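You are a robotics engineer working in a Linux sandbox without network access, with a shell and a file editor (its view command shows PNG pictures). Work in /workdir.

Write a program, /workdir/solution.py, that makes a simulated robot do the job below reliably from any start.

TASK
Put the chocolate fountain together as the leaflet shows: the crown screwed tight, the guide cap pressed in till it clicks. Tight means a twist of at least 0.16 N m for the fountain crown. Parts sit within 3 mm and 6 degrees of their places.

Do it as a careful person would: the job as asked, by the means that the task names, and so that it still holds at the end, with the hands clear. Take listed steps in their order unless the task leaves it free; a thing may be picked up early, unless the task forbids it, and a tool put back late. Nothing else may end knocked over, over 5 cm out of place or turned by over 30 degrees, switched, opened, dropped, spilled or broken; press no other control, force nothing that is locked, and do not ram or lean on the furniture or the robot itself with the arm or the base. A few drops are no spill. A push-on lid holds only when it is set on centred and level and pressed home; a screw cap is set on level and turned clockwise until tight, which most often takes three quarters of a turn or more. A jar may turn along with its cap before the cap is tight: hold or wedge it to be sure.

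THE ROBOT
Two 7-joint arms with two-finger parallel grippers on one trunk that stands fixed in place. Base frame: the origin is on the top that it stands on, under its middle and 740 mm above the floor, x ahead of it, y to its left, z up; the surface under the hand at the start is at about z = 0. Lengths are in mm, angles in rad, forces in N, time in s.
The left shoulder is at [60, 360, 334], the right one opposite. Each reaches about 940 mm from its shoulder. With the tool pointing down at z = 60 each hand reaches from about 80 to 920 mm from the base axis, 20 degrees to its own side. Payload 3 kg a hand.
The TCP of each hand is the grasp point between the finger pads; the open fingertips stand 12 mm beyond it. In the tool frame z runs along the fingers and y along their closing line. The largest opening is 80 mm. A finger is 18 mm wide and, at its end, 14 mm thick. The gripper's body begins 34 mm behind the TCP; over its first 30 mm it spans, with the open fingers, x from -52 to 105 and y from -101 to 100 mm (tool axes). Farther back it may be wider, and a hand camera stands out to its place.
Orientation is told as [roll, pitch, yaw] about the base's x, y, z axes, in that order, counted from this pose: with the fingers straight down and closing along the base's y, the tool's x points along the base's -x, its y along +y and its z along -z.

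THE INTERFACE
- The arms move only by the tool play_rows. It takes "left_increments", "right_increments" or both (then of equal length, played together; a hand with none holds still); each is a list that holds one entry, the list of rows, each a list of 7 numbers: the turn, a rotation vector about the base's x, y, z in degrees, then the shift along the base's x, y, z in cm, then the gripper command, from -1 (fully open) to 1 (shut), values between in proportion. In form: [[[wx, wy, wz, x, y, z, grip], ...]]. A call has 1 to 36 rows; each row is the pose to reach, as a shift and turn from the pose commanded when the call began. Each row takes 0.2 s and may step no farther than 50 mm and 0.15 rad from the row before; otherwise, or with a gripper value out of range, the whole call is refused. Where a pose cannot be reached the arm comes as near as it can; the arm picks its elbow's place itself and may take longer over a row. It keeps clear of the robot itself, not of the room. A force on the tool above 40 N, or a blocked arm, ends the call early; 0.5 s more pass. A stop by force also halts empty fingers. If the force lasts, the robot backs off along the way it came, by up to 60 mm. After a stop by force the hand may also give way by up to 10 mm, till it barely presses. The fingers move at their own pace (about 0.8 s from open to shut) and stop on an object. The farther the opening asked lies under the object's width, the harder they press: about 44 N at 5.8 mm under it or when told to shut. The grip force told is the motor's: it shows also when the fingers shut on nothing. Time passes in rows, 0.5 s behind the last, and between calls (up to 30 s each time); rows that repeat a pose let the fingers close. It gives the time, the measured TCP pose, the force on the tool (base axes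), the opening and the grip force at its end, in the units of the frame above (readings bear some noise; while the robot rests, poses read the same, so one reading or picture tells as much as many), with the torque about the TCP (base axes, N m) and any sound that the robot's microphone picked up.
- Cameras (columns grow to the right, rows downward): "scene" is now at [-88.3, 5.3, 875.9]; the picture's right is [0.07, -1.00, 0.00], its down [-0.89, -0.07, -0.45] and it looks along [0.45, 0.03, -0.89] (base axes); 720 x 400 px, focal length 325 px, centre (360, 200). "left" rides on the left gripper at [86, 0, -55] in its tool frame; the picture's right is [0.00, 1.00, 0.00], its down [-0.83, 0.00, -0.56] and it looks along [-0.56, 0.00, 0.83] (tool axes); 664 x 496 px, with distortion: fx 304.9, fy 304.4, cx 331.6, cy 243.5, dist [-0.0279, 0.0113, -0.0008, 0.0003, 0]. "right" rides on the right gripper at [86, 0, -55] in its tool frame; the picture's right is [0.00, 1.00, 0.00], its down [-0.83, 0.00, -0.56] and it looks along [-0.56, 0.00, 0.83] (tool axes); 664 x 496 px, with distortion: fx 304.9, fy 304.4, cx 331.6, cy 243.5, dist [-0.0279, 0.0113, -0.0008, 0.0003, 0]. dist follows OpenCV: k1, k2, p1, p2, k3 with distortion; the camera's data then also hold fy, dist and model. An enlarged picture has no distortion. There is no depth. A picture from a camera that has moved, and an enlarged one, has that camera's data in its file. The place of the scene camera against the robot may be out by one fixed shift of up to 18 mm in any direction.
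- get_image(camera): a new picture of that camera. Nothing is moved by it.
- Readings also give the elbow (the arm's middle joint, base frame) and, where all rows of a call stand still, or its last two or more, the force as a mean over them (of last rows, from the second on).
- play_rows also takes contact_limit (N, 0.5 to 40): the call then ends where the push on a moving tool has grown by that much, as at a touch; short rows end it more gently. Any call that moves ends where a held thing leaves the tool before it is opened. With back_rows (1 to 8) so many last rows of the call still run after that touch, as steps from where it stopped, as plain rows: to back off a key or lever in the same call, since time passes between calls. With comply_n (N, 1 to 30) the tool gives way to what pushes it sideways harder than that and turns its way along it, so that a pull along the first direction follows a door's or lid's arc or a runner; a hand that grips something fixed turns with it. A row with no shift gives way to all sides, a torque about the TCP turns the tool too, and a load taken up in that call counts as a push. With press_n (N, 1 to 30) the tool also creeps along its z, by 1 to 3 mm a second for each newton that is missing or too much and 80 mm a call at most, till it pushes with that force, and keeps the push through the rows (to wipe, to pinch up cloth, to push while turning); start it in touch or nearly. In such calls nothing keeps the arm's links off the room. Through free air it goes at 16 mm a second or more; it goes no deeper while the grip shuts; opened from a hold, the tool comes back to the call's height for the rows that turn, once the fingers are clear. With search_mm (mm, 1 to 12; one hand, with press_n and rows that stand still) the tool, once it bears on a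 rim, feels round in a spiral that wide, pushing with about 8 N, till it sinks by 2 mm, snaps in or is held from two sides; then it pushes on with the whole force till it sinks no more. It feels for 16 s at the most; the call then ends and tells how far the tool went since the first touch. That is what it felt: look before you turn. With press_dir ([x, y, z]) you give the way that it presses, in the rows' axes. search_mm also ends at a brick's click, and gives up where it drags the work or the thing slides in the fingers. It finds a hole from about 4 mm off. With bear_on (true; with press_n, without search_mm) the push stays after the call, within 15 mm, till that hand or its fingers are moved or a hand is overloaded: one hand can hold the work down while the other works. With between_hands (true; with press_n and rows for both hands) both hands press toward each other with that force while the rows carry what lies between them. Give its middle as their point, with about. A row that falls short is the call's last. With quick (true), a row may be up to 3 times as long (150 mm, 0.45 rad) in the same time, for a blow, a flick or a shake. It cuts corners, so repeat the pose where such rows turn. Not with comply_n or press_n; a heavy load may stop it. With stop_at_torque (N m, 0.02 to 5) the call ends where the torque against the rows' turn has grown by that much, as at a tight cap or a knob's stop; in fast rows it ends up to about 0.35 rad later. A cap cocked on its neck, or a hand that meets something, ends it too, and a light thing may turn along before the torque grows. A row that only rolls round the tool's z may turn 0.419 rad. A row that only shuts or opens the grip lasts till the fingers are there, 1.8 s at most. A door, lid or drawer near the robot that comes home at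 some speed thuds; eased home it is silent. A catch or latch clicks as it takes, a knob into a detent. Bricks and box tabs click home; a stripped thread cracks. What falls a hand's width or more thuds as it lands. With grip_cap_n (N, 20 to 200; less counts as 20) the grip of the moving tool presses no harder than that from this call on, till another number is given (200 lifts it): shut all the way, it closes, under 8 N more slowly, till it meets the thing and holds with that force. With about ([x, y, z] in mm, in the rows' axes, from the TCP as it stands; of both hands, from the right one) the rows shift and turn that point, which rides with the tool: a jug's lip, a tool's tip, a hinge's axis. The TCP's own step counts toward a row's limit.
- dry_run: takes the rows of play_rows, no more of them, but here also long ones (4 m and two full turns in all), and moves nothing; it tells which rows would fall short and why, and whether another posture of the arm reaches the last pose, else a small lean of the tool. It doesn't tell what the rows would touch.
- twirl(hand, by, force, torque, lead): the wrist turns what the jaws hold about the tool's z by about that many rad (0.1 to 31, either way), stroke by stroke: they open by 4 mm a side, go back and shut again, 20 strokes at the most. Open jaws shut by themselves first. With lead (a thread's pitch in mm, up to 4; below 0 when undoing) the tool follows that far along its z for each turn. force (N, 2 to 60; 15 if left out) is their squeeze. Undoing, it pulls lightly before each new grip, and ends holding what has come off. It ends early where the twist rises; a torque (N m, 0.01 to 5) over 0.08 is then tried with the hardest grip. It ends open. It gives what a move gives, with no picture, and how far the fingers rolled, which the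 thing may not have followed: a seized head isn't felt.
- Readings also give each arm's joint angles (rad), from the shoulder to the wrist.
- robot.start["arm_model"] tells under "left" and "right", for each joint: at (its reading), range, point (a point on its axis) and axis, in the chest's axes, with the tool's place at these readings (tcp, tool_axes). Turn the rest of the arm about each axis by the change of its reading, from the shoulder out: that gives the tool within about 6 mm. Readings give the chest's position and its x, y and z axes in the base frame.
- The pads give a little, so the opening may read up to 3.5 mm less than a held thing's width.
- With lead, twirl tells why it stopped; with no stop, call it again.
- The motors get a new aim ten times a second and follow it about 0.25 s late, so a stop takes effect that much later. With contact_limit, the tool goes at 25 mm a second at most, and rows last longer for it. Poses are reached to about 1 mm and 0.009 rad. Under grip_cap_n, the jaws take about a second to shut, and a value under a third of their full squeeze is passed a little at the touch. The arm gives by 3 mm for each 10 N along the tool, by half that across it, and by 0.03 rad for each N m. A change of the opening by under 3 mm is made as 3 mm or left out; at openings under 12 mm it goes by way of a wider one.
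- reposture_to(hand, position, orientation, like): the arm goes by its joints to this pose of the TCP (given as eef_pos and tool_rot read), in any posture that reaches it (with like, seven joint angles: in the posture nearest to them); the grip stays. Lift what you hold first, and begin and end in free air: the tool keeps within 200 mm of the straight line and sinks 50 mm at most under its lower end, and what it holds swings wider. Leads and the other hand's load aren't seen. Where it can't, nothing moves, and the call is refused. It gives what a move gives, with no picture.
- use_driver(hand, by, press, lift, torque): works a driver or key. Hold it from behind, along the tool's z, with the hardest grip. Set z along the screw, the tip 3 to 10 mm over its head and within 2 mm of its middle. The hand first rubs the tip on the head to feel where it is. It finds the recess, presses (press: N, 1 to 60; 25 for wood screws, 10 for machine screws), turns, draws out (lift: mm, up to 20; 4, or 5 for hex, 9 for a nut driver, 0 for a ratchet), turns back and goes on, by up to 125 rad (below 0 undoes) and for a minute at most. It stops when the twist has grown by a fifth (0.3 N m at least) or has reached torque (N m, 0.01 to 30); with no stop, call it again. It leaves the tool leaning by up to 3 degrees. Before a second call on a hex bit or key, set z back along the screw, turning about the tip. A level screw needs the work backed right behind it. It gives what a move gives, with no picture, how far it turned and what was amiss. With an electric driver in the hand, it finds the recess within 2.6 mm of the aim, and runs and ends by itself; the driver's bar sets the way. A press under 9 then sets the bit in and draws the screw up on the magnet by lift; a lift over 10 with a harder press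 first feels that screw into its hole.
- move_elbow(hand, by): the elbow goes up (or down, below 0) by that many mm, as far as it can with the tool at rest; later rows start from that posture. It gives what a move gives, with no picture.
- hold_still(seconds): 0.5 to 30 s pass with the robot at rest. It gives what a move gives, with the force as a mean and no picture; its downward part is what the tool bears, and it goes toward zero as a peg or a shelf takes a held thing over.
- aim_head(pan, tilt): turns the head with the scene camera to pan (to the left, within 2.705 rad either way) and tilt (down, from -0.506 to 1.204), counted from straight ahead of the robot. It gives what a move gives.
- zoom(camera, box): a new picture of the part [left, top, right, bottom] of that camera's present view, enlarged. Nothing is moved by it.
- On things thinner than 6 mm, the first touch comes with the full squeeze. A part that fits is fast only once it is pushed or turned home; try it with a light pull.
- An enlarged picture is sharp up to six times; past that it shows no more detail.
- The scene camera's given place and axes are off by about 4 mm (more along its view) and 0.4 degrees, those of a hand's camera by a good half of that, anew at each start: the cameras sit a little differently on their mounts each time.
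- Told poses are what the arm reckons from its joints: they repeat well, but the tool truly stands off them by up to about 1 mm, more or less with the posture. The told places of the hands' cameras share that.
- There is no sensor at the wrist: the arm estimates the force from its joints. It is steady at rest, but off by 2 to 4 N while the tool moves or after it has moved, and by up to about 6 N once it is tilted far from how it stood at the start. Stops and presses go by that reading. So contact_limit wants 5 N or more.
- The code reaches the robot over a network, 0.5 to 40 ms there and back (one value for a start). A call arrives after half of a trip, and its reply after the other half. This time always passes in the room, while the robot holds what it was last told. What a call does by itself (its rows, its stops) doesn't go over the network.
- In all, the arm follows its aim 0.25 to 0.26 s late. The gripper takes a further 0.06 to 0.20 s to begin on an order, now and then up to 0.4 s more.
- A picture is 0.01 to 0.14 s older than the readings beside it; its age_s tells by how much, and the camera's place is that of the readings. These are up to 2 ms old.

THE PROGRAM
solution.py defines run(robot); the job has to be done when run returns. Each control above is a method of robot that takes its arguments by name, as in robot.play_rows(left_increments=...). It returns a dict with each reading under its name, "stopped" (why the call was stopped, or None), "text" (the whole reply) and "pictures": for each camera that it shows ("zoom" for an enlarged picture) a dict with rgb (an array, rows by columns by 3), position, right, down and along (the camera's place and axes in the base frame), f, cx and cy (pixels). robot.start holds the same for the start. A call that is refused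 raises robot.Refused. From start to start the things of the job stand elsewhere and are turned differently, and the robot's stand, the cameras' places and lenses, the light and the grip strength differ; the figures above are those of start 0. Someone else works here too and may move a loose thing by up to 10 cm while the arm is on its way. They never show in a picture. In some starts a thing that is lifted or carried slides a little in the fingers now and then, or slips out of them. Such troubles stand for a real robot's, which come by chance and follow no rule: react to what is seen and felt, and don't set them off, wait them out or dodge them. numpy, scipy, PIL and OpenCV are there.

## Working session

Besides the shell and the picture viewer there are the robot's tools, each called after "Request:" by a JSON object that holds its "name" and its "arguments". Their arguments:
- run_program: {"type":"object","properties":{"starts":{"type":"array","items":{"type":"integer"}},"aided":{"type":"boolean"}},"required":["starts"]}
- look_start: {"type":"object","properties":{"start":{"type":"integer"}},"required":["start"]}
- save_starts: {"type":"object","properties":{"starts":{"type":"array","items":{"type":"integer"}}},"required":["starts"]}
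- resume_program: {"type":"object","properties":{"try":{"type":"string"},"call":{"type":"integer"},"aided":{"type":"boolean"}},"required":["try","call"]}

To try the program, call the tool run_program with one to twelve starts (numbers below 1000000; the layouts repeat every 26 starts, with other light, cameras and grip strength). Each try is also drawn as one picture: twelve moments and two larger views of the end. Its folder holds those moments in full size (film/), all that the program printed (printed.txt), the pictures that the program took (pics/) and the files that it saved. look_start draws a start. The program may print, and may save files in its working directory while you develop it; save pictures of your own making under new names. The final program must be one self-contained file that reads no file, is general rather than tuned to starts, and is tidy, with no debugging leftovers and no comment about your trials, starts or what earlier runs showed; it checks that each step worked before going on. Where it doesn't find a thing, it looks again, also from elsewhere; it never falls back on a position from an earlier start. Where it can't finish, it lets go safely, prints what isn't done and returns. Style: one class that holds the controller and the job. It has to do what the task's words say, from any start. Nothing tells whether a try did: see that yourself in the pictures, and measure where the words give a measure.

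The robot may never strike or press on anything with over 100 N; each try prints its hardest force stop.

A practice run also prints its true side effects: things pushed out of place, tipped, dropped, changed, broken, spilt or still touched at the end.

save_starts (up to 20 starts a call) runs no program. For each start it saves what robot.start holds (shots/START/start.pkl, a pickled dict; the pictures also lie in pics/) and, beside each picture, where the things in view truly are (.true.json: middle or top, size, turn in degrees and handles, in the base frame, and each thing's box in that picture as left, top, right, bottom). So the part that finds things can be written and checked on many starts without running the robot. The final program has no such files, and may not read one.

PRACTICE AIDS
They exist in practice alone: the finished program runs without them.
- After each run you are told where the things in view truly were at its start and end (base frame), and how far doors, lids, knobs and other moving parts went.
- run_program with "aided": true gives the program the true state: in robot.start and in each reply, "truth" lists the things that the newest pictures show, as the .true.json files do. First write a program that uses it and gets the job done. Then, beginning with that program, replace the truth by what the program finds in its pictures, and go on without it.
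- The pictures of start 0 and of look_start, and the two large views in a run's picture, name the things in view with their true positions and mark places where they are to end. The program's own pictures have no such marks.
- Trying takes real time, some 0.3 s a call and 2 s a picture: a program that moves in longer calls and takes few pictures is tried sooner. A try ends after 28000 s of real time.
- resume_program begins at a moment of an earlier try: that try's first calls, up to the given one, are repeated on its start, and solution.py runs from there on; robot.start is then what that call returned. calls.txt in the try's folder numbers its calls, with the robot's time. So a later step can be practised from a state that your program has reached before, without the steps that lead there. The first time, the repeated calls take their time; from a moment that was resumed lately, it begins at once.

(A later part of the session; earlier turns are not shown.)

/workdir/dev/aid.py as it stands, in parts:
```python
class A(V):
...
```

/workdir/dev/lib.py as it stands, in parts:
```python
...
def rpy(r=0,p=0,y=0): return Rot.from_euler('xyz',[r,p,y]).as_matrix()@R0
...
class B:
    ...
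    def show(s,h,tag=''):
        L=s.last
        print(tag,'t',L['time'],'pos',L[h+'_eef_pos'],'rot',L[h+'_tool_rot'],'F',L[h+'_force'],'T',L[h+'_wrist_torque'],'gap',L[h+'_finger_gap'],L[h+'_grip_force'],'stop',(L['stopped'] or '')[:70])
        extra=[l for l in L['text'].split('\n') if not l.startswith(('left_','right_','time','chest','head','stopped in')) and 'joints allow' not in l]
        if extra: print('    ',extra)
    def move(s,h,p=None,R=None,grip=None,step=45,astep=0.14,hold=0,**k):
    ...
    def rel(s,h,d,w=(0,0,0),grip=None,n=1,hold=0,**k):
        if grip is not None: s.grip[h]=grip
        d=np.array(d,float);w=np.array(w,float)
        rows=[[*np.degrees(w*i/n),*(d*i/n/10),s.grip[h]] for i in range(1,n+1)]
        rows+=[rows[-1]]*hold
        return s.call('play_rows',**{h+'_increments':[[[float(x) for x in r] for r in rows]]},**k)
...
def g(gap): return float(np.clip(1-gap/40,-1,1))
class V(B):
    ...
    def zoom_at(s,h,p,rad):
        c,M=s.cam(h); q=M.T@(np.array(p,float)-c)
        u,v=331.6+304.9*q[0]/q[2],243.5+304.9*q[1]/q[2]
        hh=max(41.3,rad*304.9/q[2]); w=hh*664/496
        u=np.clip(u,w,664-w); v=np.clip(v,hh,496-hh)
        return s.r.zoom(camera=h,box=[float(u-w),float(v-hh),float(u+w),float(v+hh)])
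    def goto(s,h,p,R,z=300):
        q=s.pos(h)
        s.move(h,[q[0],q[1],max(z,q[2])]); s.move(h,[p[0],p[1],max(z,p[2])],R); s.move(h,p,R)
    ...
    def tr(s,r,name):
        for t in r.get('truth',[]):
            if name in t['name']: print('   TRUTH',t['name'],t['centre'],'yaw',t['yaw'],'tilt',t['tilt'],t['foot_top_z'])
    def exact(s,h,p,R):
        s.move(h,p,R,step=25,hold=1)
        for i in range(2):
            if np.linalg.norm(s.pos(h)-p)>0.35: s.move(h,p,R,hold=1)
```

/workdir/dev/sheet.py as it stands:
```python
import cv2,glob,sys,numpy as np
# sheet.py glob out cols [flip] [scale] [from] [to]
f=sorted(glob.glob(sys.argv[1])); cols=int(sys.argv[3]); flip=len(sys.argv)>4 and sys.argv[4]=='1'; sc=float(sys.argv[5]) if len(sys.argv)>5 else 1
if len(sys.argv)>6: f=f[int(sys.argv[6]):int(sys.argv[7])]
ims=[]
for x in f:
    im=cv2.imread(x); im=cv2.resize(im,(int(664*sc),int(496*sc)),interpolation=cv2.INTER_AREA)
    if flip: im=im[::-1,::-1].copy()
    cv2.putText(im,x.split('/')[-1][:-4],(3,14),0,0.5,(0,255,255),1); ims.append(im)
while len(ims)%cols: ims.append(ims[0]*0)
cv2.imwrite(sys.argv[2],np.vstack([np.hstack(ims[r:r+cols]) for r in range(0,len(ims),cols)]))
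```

Request:
{"name": "resume_program", "arguments": {"try": "016_start4", "call": 353, "aided": true}}

```text
start 4: the program ran to its end; ended at 529 s after 115 calls; force stops 0; side effects: fountain crown is still touched; fountain guide is still touched; picture: runs/017_start4/film.png
truly, at the start (base frame, mm): fountain base middle [495.0, -30.0, 55.0], turned 90.0 degrees; drive coupling middle [555.0, -165.0, 25.0], turned 90.0 degrees; white auger middle [435.0, -230.0, 77.0], turned 90.0 degrees; riser tube middle [465.0, -390.0, 86.0], turned 175.0 degrees; large tier middle [424.0, 319.0, 30.0], turned -103.0 degrees; black spacer middle [629.0, -183.0, 22.0], turned -45.0 degrees; middle tier middle [430.0, 135.0, 30.0], turned 90.0 degrees; black spacer middle [388.0, -192.0, 22.0], turned -84.0 degrees; small tier middle [589.0, 156.0, 30.0], turned 93.0 degrees; fountain crown middle [560.0, 235.0, 25.0], turned 90.0 degrees; guide cap middle [547.0, 334.0, 27.0], turned 98.0 degrees; fountain board middle [505.0, -30.0, 12.0], turned 90.0 degrees; fountain leaflet middle [221.0, -65.0, 133.0], turned 90.0 degrees
truly, at the end (base frame, mm): fountain base middle [495.0, -31.0, 55.0], turned 90.0 degrees; large tier middle [496.0, -32.0, 117.0], turned 96.0 degrees; middle tier middle [497.0, -32.0, 155.0], turned -59.0 degrees; small tier middle [497.0, -32.0, 193.0], turned -168.0 degrees; fountain crown middle [497.0, -32.0, 224.0], turned -67.0 degrees; guide cap middle [496.0, -32.0, 241.0], turned 98.0 degrees; fountain board middle [505.0, -30.0, 12.0], turned 90.0 degrees; fountain leaflet middle [221.0, -65.0, 133.0], turned 90.0 degrees
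 61.6   []
  hold z 258.2 yaw -0.257 Fz -0.3 Tz 0.1 gap 61.6   []
air z 258.3 yaw -0.808 Fz -1.4 Tz 0.17 gap 61.6   []
  hold z 258.4 yaw -0.804 Fz -1.5 Tz 0.16 gap 61.6   []
  hold z 258.4 yaw -0.804 Fz -1.4 Tz 0.16 gap 61.6   []
air z 258.3 yaw -1.361 Fz -0.6 Tz 0.24 gap 61.6   []
  hold z 258.4 yaw -1.358 Fz -0.6 Tz 0.25 gap 61.6   []
  hold z 258.4 yaw -1.358 Fz -0.5 Tz 0.24 gap 61.6   []
air z 258.2 yaw -1.906 Fz -1.5 Tz 0.24 gap 61.6   []
  hold z 258.1 yaw -1.904 Fz -1.6 Tz 0.26 gap 61.6   []
  hold z 258.1 yaw -1.904 Fz -1.6 Tz 0.25 gap 61.6   []
air z 258.4 yaw -2.461 Fz -1.5 Tz 0.23 gap 61.6   []
  hold z 258.3 yaw -2.461 Fz -1.2 Tz 0.27 gap 61.6   []
  hold z 258.3 yaw -2.461 Fz -1.3 Tz 0.27 gap 61.6   []
air z 258.3 yaw -3.009 Fz -0.1 Tz 0.33 gap 61.6   []
  hold z 258.4 yaw -3.005 Fz -0.2 Tz 0.33 gap 61.6   []
  hold z 258.4 yaw -3.005 Fz -0.1 Tz 0.32 gap 61.6   []
cap t 498.7 pos [547.3, 333.2, 34.6] rot [-0.002, 0.0, -0.002] F [1.0, -0.3, -1.1] T [-0.07, 0.31, 0.27] gap 16.9 36.0 stop 
down t 514.9 pos [494.9, -30.8, 249.4] rot [-0.003, 0.002, -0.005] F [0.1, -1.3, 1.4] T [0.09, 0.17, 0.21] gap 16.9 35.9 stop stopped in row 9 (left hand): the force on the tool changed by as much
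   TRUTH guide cap [495.0, -31.0, 241.0] yaw 98.0 tilt 0 [227.0, 256.0]
press5 t 517.2 pos [495.0, -30.8, 249.3] rot [-0.002, 0.0, -0.005] F [-0.7, -0.5, 5.2] T [0.14, 0.19, 0.21] gap 16.9 36.7 stop 
   TRUTH guide cap [495.0, -31.0, 241.0] yaw 98.0 tilt 0 [227.0, 256.0]
press10 t 519.6 pos [495.4, -31.0, 249.3] rot [-0.002, 0.0, -0.005] F [-1.6, 0.2, 9.5] T [0.15, 0.19, 0.22] gap 16.9 35.9 stop 
   TRUTH guide cap [495.0, -31.0, 241.0] yaw 98.0 tilt 0 [227.0, 256.0]
press15 t 521.9 pos [495.8, -31.3, 249.3] rot [-0.001, -0.002, -0.005] F [-2.4, 1.3, 14.8] T [0.16, 0.23, 0.22] gap 16.9 36.2 stop 
   TRUTH guide cap [496.0, -31.0, 241.0] yaw 99.0 tilt 0 [227.0, 256.0]
press20 t 524.2 pos [495.6, -31.2, 249.2] rot [-0.001, -0.003, -0.005] F [-2.3, 1.3, 20.0] T [0.2, 0.31, 0.22] gap 16.9 35.5 stop 
   TRUTH guide cap [496.0, -31.0, 241.0] yaw 98.0 tilt 0 [226.0, 256.0]
press25 t 526.6 pos [495.9, -31.5, 249.1] rot [-0.002, -0.005, -0.005] F [-3.2, 3.0, 25.9] T [0.17, 0.29, 0.23] gap 16.9 36.1 stop 
   TRUTH guide cap [496.0, -31.0, 241.0] yaw 98.0 tilt 0 [226.0, 256.0]
press30 t 528.9 pos [496.1, -31.7, 249.1] rot [-0.002, -0.007, -0.005] F [-3.7, 3.6, 29.7] T [0.21, 0.31, 0.23] gap 16.9 36.0 stop 
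   TRUTH guide cap [496.0, -32.0, 241.0] yaw 98.0 tilt 0 [226.0, 256.0]
```

```bash
cd /workdir; head -75 runs/017_start4/printed.txt | cut -c1-220; ls runs/017_start4/pics | tail -12; python3 dev/sheet.py 'runs/017_start4/pics/*zoom.png' tmp/s.png 3 1 0.8
```

```text
turn10 z 220.3 yaw -0.255 Fz 12.2 Tz 0.37 gap 40.0 crown 224.0 79.0 tube 156.0 rel 283.0  []
  hold z 220.0 yaw -0.256 Fz 9.5 Tz 0.3 gap 40.0   []
  hold z 220.1 yaw -0.256 Fz 9.8 Tz 0.29 gap 40.0   []
  hold z 220.1 yaw -0.258 Fz 9.8 Tz 0.29 gap 40.0   []
turn10 z 220.1 yaw -0.802 Fz 10.7 Tz 0.22 gap 40.0 crown 224.0 48.0 tube 124.0 rel 284.0  []
  hold z 220.1 yaw -0.805 Fz 10.6 Tz 0.18 gap 40.0   []
  hold z 220.2 yaw -0.805 Fz 10.8 Tz 0.15 gap 40.0   []
  hold z 220.2 yaw -0.807 Fz 10.8 Tz 0.11 gap 40.0   []
turn20 z 220.3 yaw -1.351 Fz 18.3 Tz 0.53 gap 40.0 crown 224.0 16.0 tube 93.0 rel 283.0  []
  hold z 220.3 yaw -1.354 Fz 20.2 Tz 0.41 gap 40.0   []
  hold z 220.3 yaw -1.356 Fz 20.3 Tz 0.35 gap 40.0   []
  hold z 220.3 yaw -1.356 Fz 20.2 Tz 0.34 gap 40.0   []
turn20 z 220.2 yaw -1.902 Fz 22.1 Tz 0.45 gap 40.0 crown 224.0 -15.0 tube 61.0 rel 284.0  []
  hold z 220.2 yaw -1.908 Fz 19.7 Tz 0.3 gap 40.0   []
  hold z 220.2 yaw -1.909 Fz 19.6 Tz 0.25 gap 40.0   []
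  hold z 220.2 yaw -1.909 Fz 19.6 Tz 0.22 gap 40.0   []
turn30 z 215.3 yaw -2.443 Fz 30.4 Tz 0.54 gap 38.7 crown 224.0 -35.0 tube 48.0 rel 277.0  []
  hold z 215.3 yaw -2.448 Fz 30.0 Tz 0.4 gap 38.7   []
  hold z 215.3 yaw -2.452 Fz 29.7 Tz 0.4 gap 38.7   []
  hold z 215.2 yaw -2.454 Fz 29.7 Tz 0.34 gap 38.7   []
turn30 z 215.1 yaw -2.995 Fz 31.3 Tz 0.46 gap 38.7 crown 224.0 -66.0 tube 17.0 rel 277.0  []
  hold z 215.1 yaw -2.999 Fz 30.9 Tz 0.45 gap 38.7   []
  hold z 214.8 yaw -3.002 Fz 31.1 Tz 0.37 gap 38.7   []
  hold z 214.7 yaw -3.004 Fz 31.0 Tz 0.34 gap 38.7   []
time: 417.1
left_eef_pos: [498.0, -31.6, 214.7]
left_tool_rot: [0.012, 0.003, -3.004]
left_force: [-0.6, 5.4, 31.0]
left_mean force: [-0.5, 5.21, 30.32]
left_wrist_torque: [-0.02, 0.36, 0.34]
left_finger_gap: 38.7
left_grip_force: 36.0
left_joint angles: [0.051, 0.328, 0.709, 2.054, -0.278, 0.843, -2.086]
left_elbow: [217.9, 298.0, 613.0]
right_eef_pos: [519.3, -270.1, 200.9]
right_tool_rot: [0.0, 0.445, 1.499]
right_force: [1.1, -0.9, -0.3]
right_mean force: [1.03, -0.94, -0.29]
right_wrist_torque: [0.01, -0.09, -0.06]
right_finger_gap: 79.7
right_grip_force: 0.1
right_joint angles: [0.297, 0.058, 0.023, 2.356, -0.504, 0.97, -0.841]
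right_elbow: [155.9, -329.1, 645.0]
left joints allow a turn about the tool's z of: [1.92, -4.363]
chest position: [-0.3, 0.1, 334.0]
chest axes: [[1.0, 0.0, 0.0005], [0.0, 1.0, -0.0001], [-0.0005, 0.0001, 1.0]]
head pan, tilt: [0.086, 1.009]
open z 214.8 yaw -3.004 Fz 0.1 Tz 0.2 gap 61.6 crown 224.0 -67.0 tube 16.0 rel 277.0  []
back z 258.3 yaw 0.295 Fz -0.7 Tz 0.23 gap 61.6   []
air z 258.3 yaw -0.26 Fz -1.1 Tz 0.23 gap 61.6   []
  hold z 258.3 yaw -0.256 Fz -1.1 Tz 0.25 gap 61.6   []
  hold z 258.3 yaw -0.256 Fz -1.1 Tz 0.24 gap 61.6   []
air z 258.4 yaw -0.808 Fz -0.4 Tz 0.34 gap 61.6   []
  hold z 258.4 yaw -0.805 Fz -0.4 Tz 0.31 gap 61.6   []
  hold z 258.4 yaw -0.805 Fz -0.5 Tz 0.33 gap 61.6   []
air z 258.2 yaw -1.356 Fz -0.5 Tz 0.16 gap 61.6   []
  hold z 258.3 yaw -1.355 Fz -0.5 Tz 0.17 gap 61.6   []
  hold z 258.3 yaw -1.355 Fz -0.5 Tz 0.17 gap 61.6   []
air z 258.1 yaw -1.909 Fz -1.6 Tz 0.23 gap 61.6   []
  hold z 258.1 yaw -1.906 Fz -1.6 Tz 0.21 gap 61.6   []
  hold z 258.1 yaw -1.906 Fz -1.7 Tz 0.22 gap 61.6   []
air z 258.2 yaw -2.456 Fz -2.2 Tz 0.17 gap 61.6   []
  hold z 258.2 yaw -2.454 Fz -2.2 Tz 0.15 gap 61.6   []
  hold z 258.2 yaw -2.454 Fz -2.2 Tz 0.17 gap 61.6   []
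air z 258.4 yaw -3.007 Fz -1.3 Tz 0.18 gap 61.6   []
  hold z 258.4 yaw -3.004 Fz -1.3 Tz 0.19 gap 61.6   []
  hold z 258.4 yaw -3.004 Fz -1.3 Tz 0.18 gap 61.6   []
back z 258.1 yaw 0.297 Fz -1.7 Tz 0.1 gap 61.6   []
air z 258.2 yaw -0.258 Fz -0.4 Tz 0.11 gap 61.6   []
  hold z 258.2 yaw -0.257 Fz -0.3 Tz 0.12 gap 61.6   []
  hold z 258.2 yaw -0.257 Fz -0.3 Tz 0.1 gap 61.6   []
air z 258.3 yaw -0.808 Fz -1.4 Tz 0.17 gap 61.6   []
  hold z 258.4 yaw -0.804 Fz -1.5 Tz 0.16 gap 61.6   []
  hold z 258.4 yaw -0.804 Fz -1.4 Tz 0.16 gap 61.6   []
air z 258.3 yaw -1.361 Fz -0.6 Tz 0.24 gap 61.6   []
511_right.json
511_right.png
513_right.json
513_right.png
515_right.json
515_right.png
517_right.json
517_right.png
519_right.json
519_right.png
520_zoom.json
520_zoom.png
```

View /workdir/tmp/s.png

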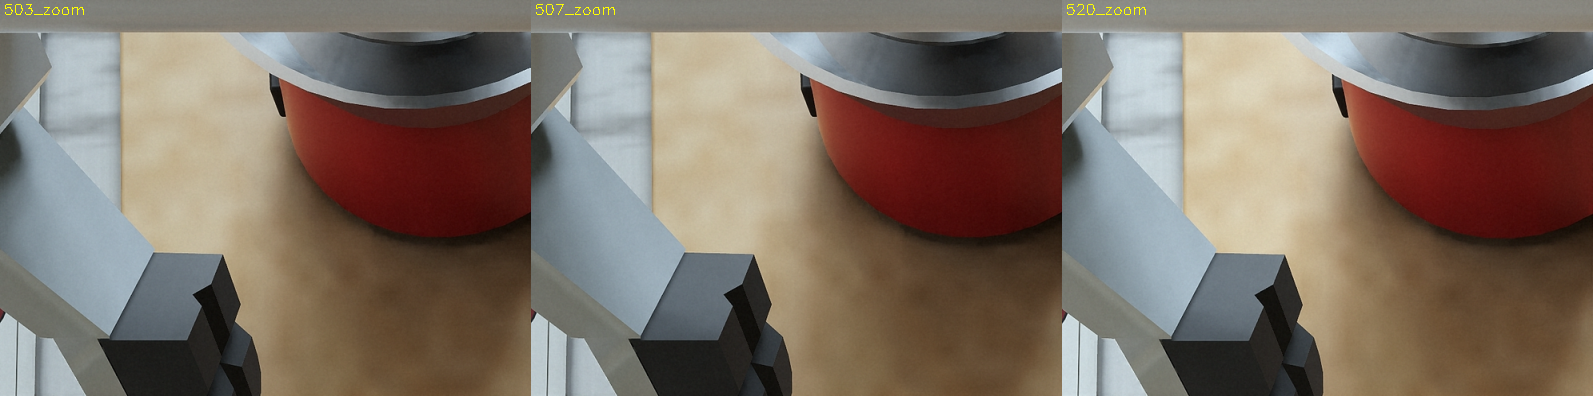

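View /workdir/runs/017_start4/film.png

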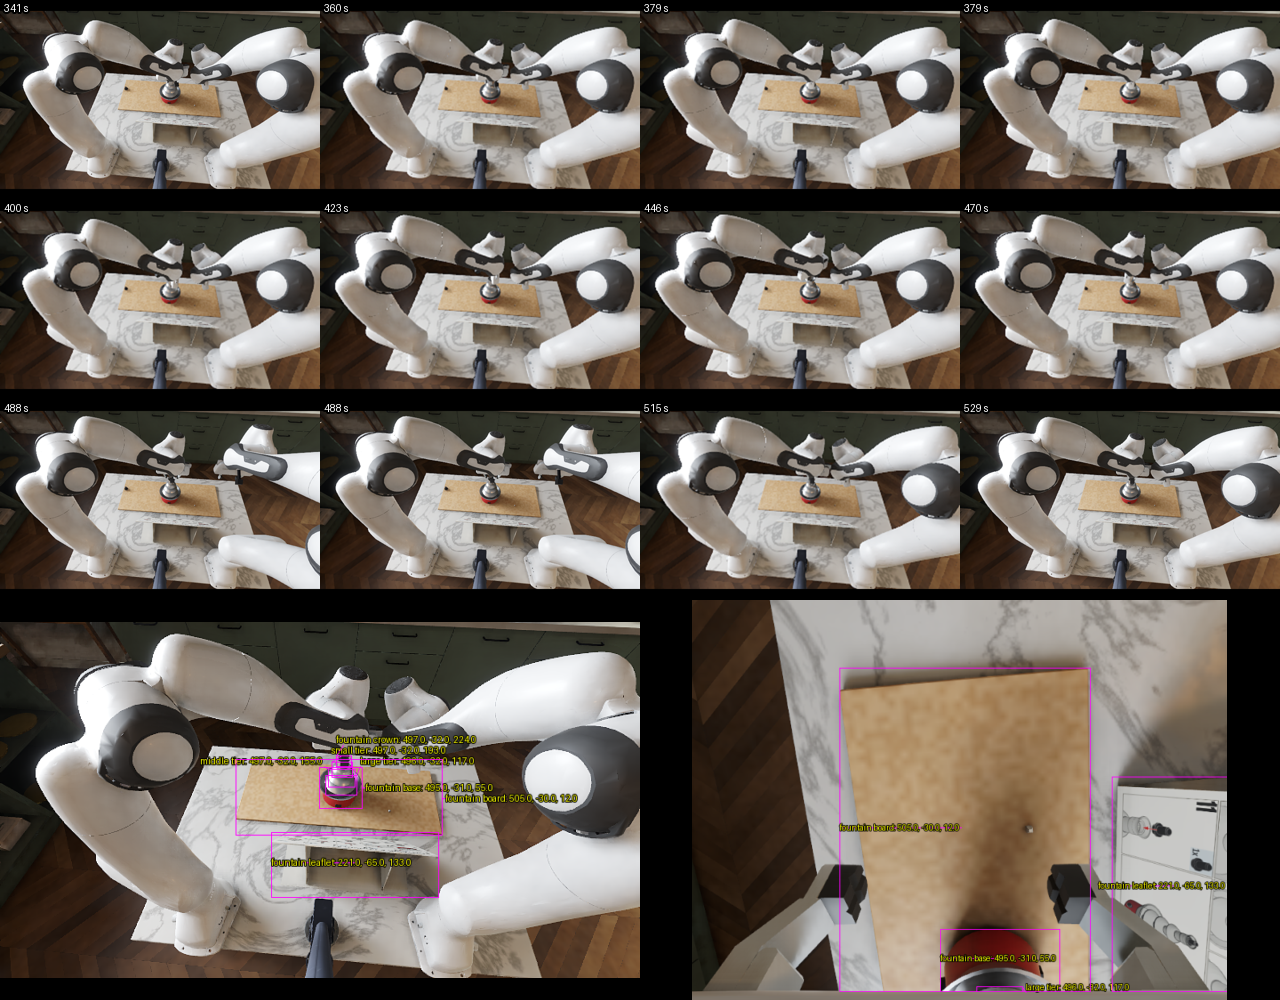

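```bash
cd /workdir; tail -4 runs/017_start4/calls.txt; ls runs/017_start4 runs/017_start4/film; ls runs/011_start20/pics runs/004_start0/pics | head -80
```

```text
465 526.6 s get_image
466 528.9 s play_rows
467 528.9 s get_image
468 529.0 s zoom
runs/017_start4:
calls.txt
film
film.png
pics
printed.txt
solution.py

runs/017_start4/film:
00_341s.png
01_360s.png
02_379s.png
03_379s.png
04_400s.png
05_423s.png
06_446s.png
07_470s.png
08_488s.png
09_488s.png
10_515s.png
11_529s.png
runs/004_start0/pics:
000_left.json
000_left.png
000_right.json
000_right.png
000_scene.json
000_scene.png
005_right.json
005_right.png
006_zoom.json
006_zoom.png
007_zoom.json
007_zoom.png
008_zoom.json
008_zoom.png
009_zoom.json
009_zoom.png
010_zoom.json
010_zoom.png
011_zoom.json
011_zoom.png
012_zoom.json
012_zoom.png
013_zoom.json
013_zoom.png
014_zoom.json
014_zoom.png

runs/011_start20/pics:
000_left.json
000_left.png
000_right.json
000_right.png
000_scene.json
000_scene.png
015_zoom.json
015_zoom.png
017_zoom.json
017_zoom.png
041_zoom.json
041_zoom.png
044_zoom.json
044_zoom.png
068_zoom.json
068_zoom.png
071_zoom.json
071_zoom.png
096_zoom.json
096_zoom.png
098_zoom.json
098_zoom.png
122_zoom.json
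122_zoom.png
124_zoom.json
124_zoom.png
145_zoom.json
145_zoom.png
148_zoom.json
148_zoom.png
```

```bash
cd /workdir; python3 - <<'EOF'
import cv2,numpy as np,glob
f=['runs/011_start20/pics/%s_zoom.png'%k for k in ('122','124','145','148')]
ims=[cv2.imread(x)[::-1,::-1] for x in f]
cv2.imwrite('tmp/s.png',np.vstack([np.hstack(ims[:2]),np.hstack(ims[2:])]))
EOF
python3 dev/sheet.py 'runs/004_start0/pics/*zoom.png' tmp/s2.png 3 1 0.75; ls runs/005_start20/pics/*.png
```

```text
runs/005_start20/pics/000_left.png
runs/005_start20/pics/000_right.png
runs/005_start20/pics/000_scene.png
runs/005_start20/pics/005_zoom.png
runs/005_start20/pics/010_zoom.png
runs/005_start20/pics/015_zoom.png
runs/005_start20/pics/020_zoom.png
runs/005_start20/pics/024_zoom.png
runs/005_start20/pics/029_zoom.png
runs/005_start20/pics/030_zoom.png
runs/005_start20/pics/035_zoom.png
runs/005_start20/pics/040_zoom.png
runs/005_start20/pics/041_zoom.png
runs/005_start20/pics/042_zoom.png
runs/005_start20/pics/047_zoom.png
runs/005_start20/pics/048_zoom.png
runs/005_start20/pics/049_zoom.png
runs/005_start20/pics/054_zoom.png
runs/005_start20/pics/062_zoom.png
runs/005_start20/pics/067_zoom.png
runs/005_start20/pics/071_zoom.png
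runs/005_start20/pics/076_zoom.png
runs/005_start20/pics/081_zoom.png
runs/005_start20/pics/086_zoom.png
runs/005_start20/pics/091_zoom.png
runs/005_start20/pics/096_zoom.png
```

View /workdir/tmp/s.png

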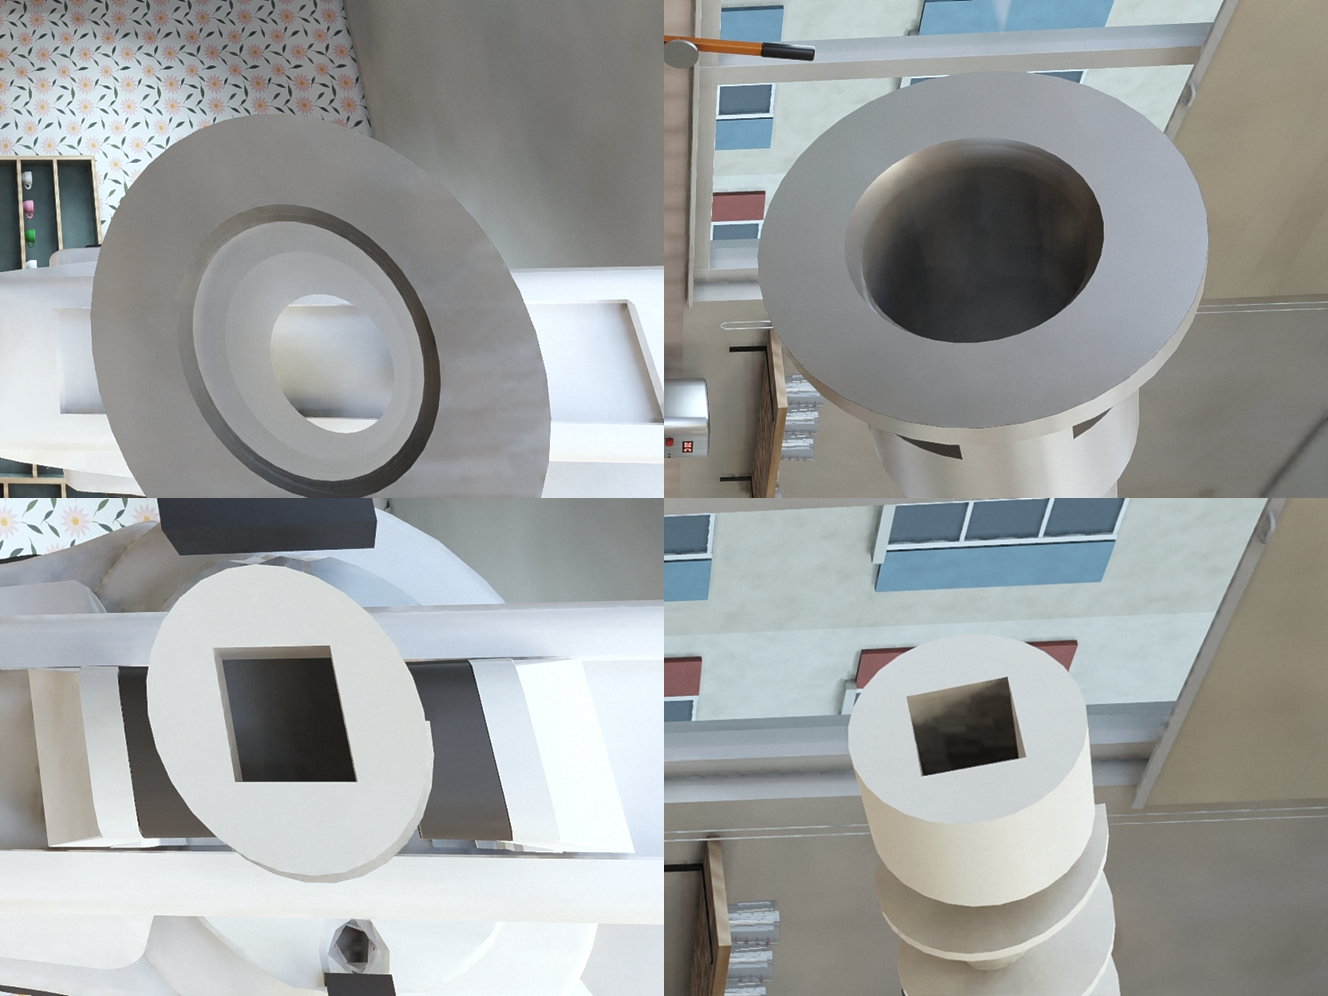

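View /workdir/tmp/s2.png

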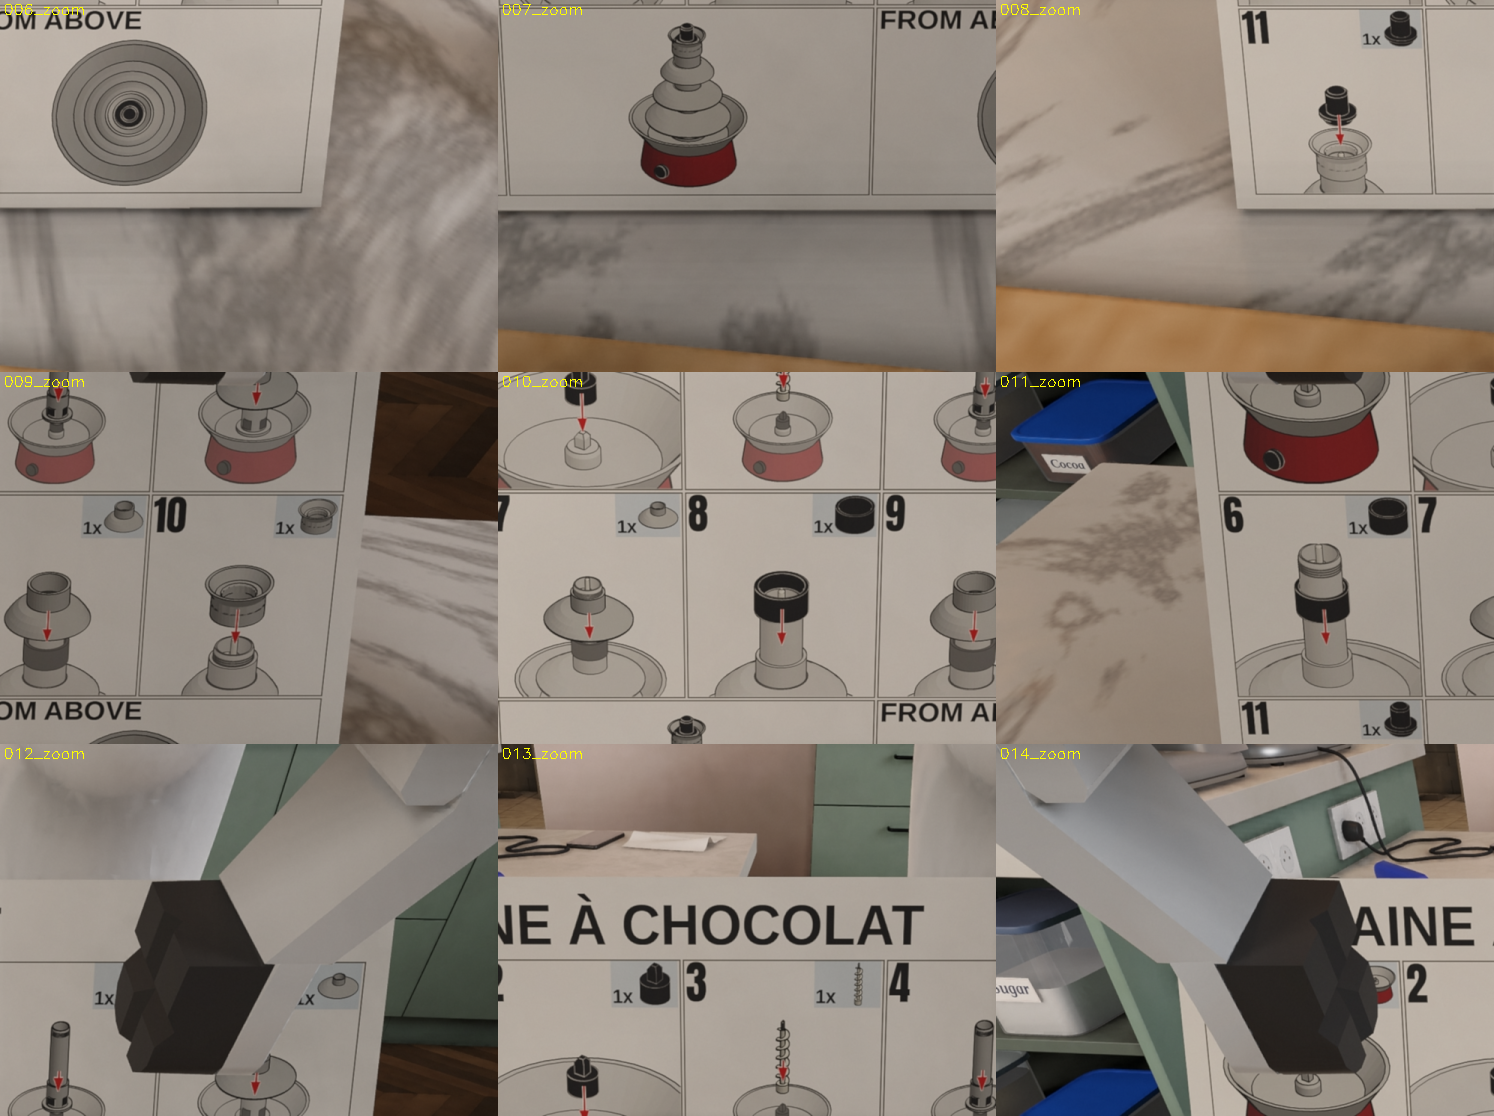

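```bash
cd /workdir; python3 - <<'EOF'
import cv2,numpy as np,glob
f=['runs/011_start20/pics/%s_zoom.png'%k for k in ('041','044','068','071','096','098')]
ims=[cv2.resize(cv2.imread(x)[::-1,::-1],None,fx=.75,fy=.75,interpolation=cv2.INTER_AREA) for x in f]
ims=[(255*(im/255.)**0.6).astype(np.uint8) for im in ims]
cv2.imwrite('tmp/s.png',np.vstack([np.hstack(ims[:3]),np.hstack(ims[3:])]))
EOF
cat > dev/e13.py <<'EOF'
def run(robot):
    b=A(robot); d=np.radians; c=np.array([495,-30.4]); h='left'
    def cap():
        r=robot.get_image(camera='right'); b.tr(r,'cap'); b.tr(r,'crown'); b.tr(r,'auger')
    b.rel(h,[0,0,8]); b.show(h,'up')
    R=rpy(0,0,1.5)@Rot.from_euler('y',-0.45).as_matrix()
    b.goto('right',[500,-150,240],R,z=300); b.show('right')
    cap(); b.zoom_at('right',[495,-30,235],30)
    b.rel(h,[0,0,6]); b.rel(h,[0,0,6]); b.show(h,'pull'); cap(); b.zoom_at('right',[495,-30,235],30)
    b.rel(h,[0,0,30]); b.show(h,'pull'); cap(); b.zoom_at('right',[495,-30,235],30)
    b.zoom_at(h,[495,-30,228],30)
EOF
cat dev/lib.py dev/aid.py dev/e13.py > solution.py
```

```text
(no output)
```

View /workdir/tmp/s.png

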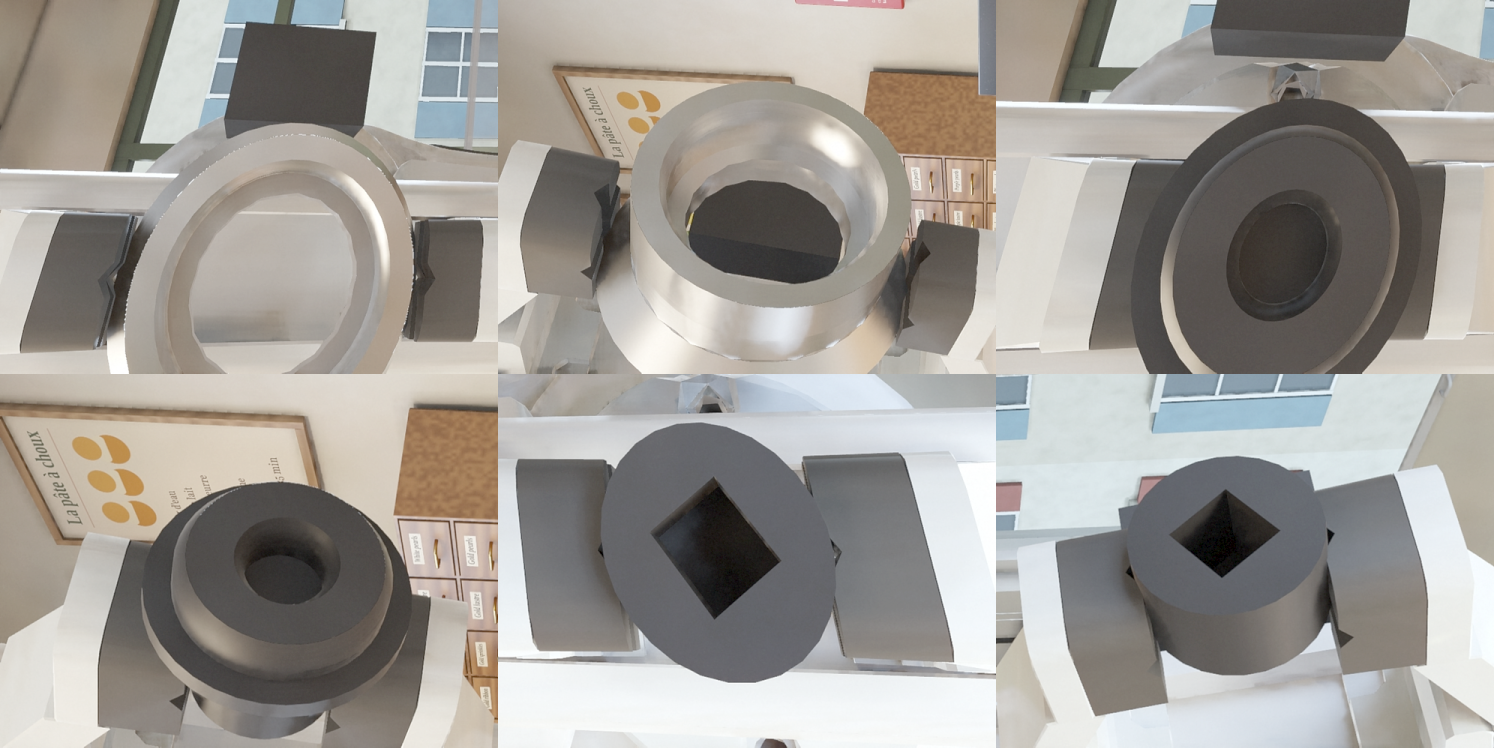

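Request:
{"name": "resume_program", "arguments": {"try": "017_start4", "call": 468, "aided": true}}

```text
start 4: the program ran to its end; ended at 536 s after 14 calls; force stops 1, the hardest at 40 N; side effects: fountain guide is still touched; picture: runs/018_start4/film.png
truly, at the start (base frame, mm): fountain base middle [495.0, -30.0, 55.0], turned 90.0 degrees; drive coupling middle [555.0, -165.0, 25.0], turned 90.0 degrees; white auger middle [435.0, -230.0, 77.0], turned 90.0 degrees; riser tube middle [465.0, -390.0, 86.0], turned 175.0 degrees; large tier middle [424.0, 319.0, 30.0], turned -103.0 degrees; black spacer middle [629.0, -183.0, 22.0], turned -45.0 degrees; middle tier middle [430.0, 135.0, 30.0], turned 90.0 degrees; black spacer middle [388.0, -192.0, 22.0], turned -84.0 degrees; small tier middle [589.0, 156.0, 30.0], turned 93.0 degrees; fountain crown middle [560.0, 235.0, 25.0], turned 90.0 degrees; guide cap middle [547.0, 334.0, 27.0], turned 98.0 degrees; fountain board middle [505.0, -30.0, 12.0], turned 90.0 degrees; fountain leaflet middle [221.0, -65.0, 133.0], turned 90.0 degrees
truly, at the end (base frame, mm): fountain base middle [496.0, -31.0, 55.0], turned 90.0 degrees; white auger middle [496.0, -31.0, 163.0], turned 90.0 degrees; riser tube middle [496.0, -31.0, 146.0], turned 16.0 degrees; large tier middle [496.0, -31.0, 116.0], turned 96.0 degrees; black spacer middle [496.0, -31.0, 144.0], turned 151.0 degrees; middle tier middle [496.0, -31.0, 154.0], turned -59.0 degrees; black spacer middle [496.0, -31.0, 182.0], turned 14.0 degrees; small tier middle [496.0, -31.0, 192.0], turned -168.0 degrees; fountain crown middle [496.0, -31.0, 224.0], turned -67.0 degrees; guide cap middle [497.0, -27.0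, 283.0], turned 99.0 degrees; fountain board middle [505.0, -30.0, 12.0], turned 90.0 degrees; fountain leaflet middle [221.0, -65.0, 133.0], turned 90.0 degrees
up t 529.7 pos [495.5, -31.3, 249.1] rot [-0.004, -0.004, -0.005] F [-1.6, 1.6, 16.0] T [0.09, 0.26, 0.21] gap 16.9 36.0 stop 
 t 533.6 pos [503.7, -154.7, 295.7] rot [-0.01, -0.503, 1.501] F [-1.8, -2.2, 1.4] T [0.14, -0.13, -0.1] gap 79.7 0.0 stop stopped in row 2 (right hand): the force on the tool passed its limit 
     ['stops so far: 1, the hardest at 40 N']
   TRUTH guide cap [497.0, -28.0, 242.0] yaw 99.0 tilt 0 [227.0, 256.0]
   TRUTH fountain crown [497.0, -29.0, 224.0] yaw -67.0 tilt 1 [211.0, 238.0]
   TRUTH white auger [496.0, -31.0, 163.0] yaw 90.0 tilt 0 [98.0, 228.0]
pull t 535.1 pos [497.4, -26.7, 260.8] rot [-0.005, 0.004, -0.005] F [0.6, 1.3, -2.1] T [-0.06, 0.14, 0.22] gap 16.9 35.7 stop 
     ['stops so far: 1, the hardest at 40 N']
   TRUTH guide cap [497.0, -27.0, 253.0] yaw 99.0 tilt 0 [238.0, 267.0]
   TRUTH fountain crown [496.0, -31.0, 224.0] yaw -67.0 tilt 0 [211.0, 237.0]
   TRUTH white auger [496.0, -31.0, 163.0] yaw 90.0 tilt 0 [98.0, 228.0]
pull t 535.8 pos [497.1, -27.6, 291.1] rot [-0.003, 0.004, -0.005] F [2.4, -0.1, -3.3] T [-0.07, 0.45, 0.26] gap 16.9 36.0 stop 
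     ['stops so far: 1, the hardest at 40 N']
   TRUTH guide cap [497.0, -28.0, 283.0] yaw 98.0 tilt 0 [268.0, 298.0]
   TRUTH fountain crown [496.0, -31.0, 224.0] yaw -67.0 tilt 0 [211.0, 237.0]
   TRUTH white auger [496.0, -31.0, 163.0] yaw 90.0 tilt 0 [98.0, 228.0]
```

```bash
cd /workdir; ls runs/018_start4/pics | tail; python3 dev/sheet.py 'runs/018_start4/pics/5[2-9]*zoom.png' tmp/s.png 3 1 0.8; cat runs/018_start4/calls.txt | tail -16
```

```text
532_right.json
532_right.png
533_zoom.json
533_zoom.png
535_right.json
535_right.png
536_zoom.json
536_zoom.png
537_zoom.json
537_zoom.png
467 528.9 s get_image
468 529.0 s zoom
469 529.7 s play_rows
470 530.8 s play_rows
471 532.7 s play_rows
472 533.6 s play_rows
473 533.6 s get_image
474 533.6 s zoom
475 534.4 s play_rows
476 535.1 s play_rows
477 535.1 s get_image
478 535.1 s zoom
479 535.8 s play_rows
480 535.8 s get_image
481 535.9 s zoom
482 535.9 s zoom
```

View /workdir/tmp/s.png

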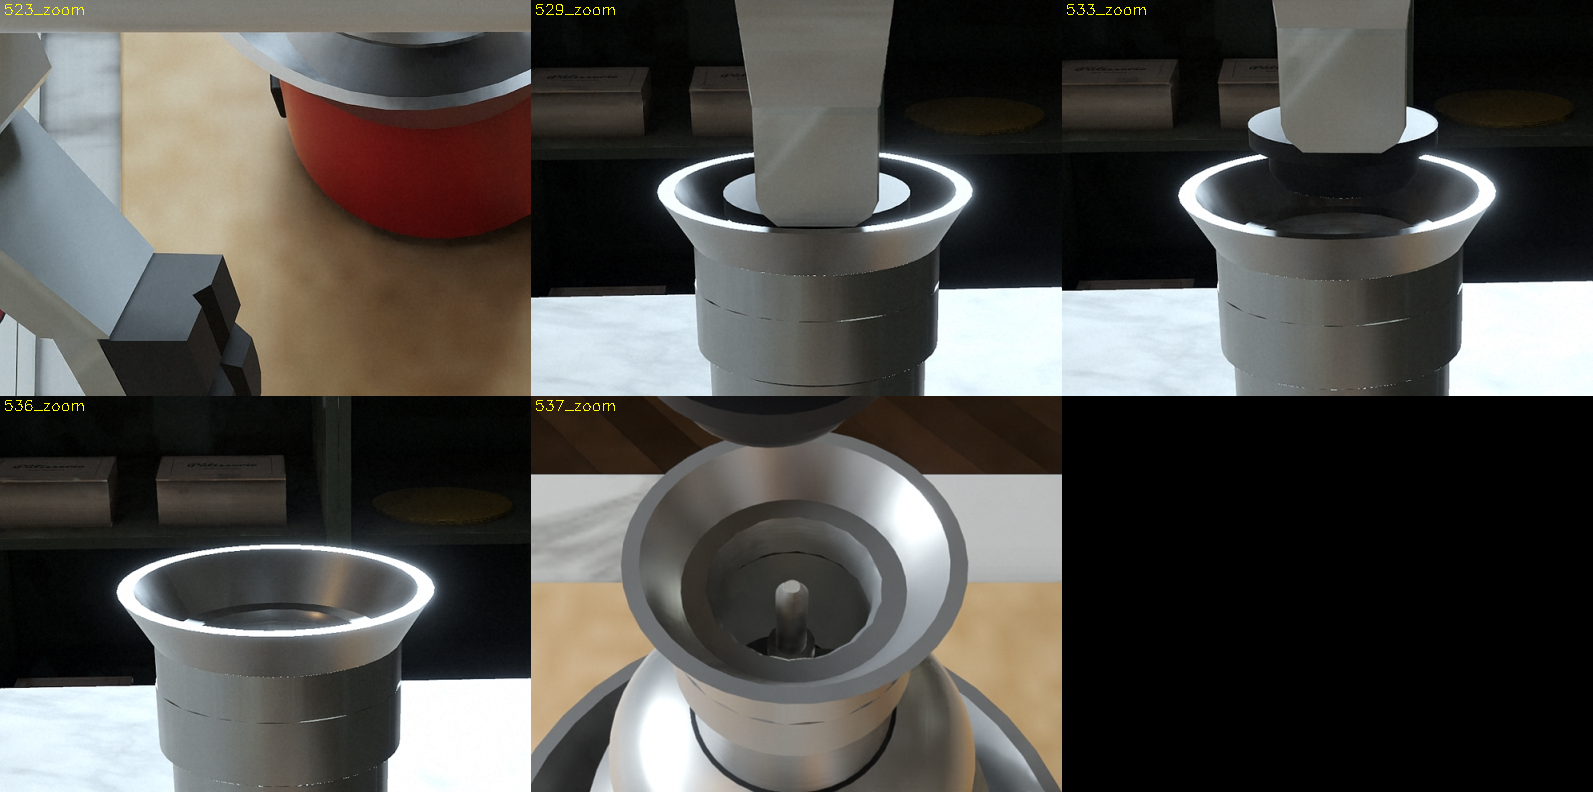

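```bash
cd /workdir
cat > dev/e14.py <<'EOF'
def run(robot):
    b=A(robot); d=np.radians; c=np.array([495.6,-31]); h='left'
    def cap():
        r=robot.get_image(camera='right'); b.tr(r,'cap')
    b.rel('right',[0,-60,0],n=2); b.rel('right',[0,0,-30],n=2); b.show('right')
    R=rpy()
    b.exact(h,[*c,270],R); b.move(h,[*c,240],R,step=3,contact_limit=6); b.show(h,'down'); cap()
    b.rel(h,[0,0,2]); b.rel(h,[0,0,0],grip=g(26),hold=2); cap(); b.zoom_at('right',[495,-30,240],30)
    b.rel(h,[0,0,30],n=2); b.rel(h,[0,0,0],grip=1); cap()
    b.exact(h,[*c,274],R); b.move(h,[*c,255],R,step=3,contact_limit=6); b.show(h,'touch'); cap()
    for F in (5,10,15,20,25,30):
        b.rel(h,[0,0,0],hold=8,press_n=F); b.show(h,'press%d'%F); cap()
    b.zoom_at('right',[495,-30,240],30)
    b.rel(h,[0,0,-6],n=6); b.show(h,'push'); cap()
    b.rel(h,[0,0,30],n=2); cap()
    b.zoom_at('right',[495,-30,240],30)
EOF
cat dev/lib.py dev/aid.py dev/e14.py > solution.py
```

```text
(no output)
```

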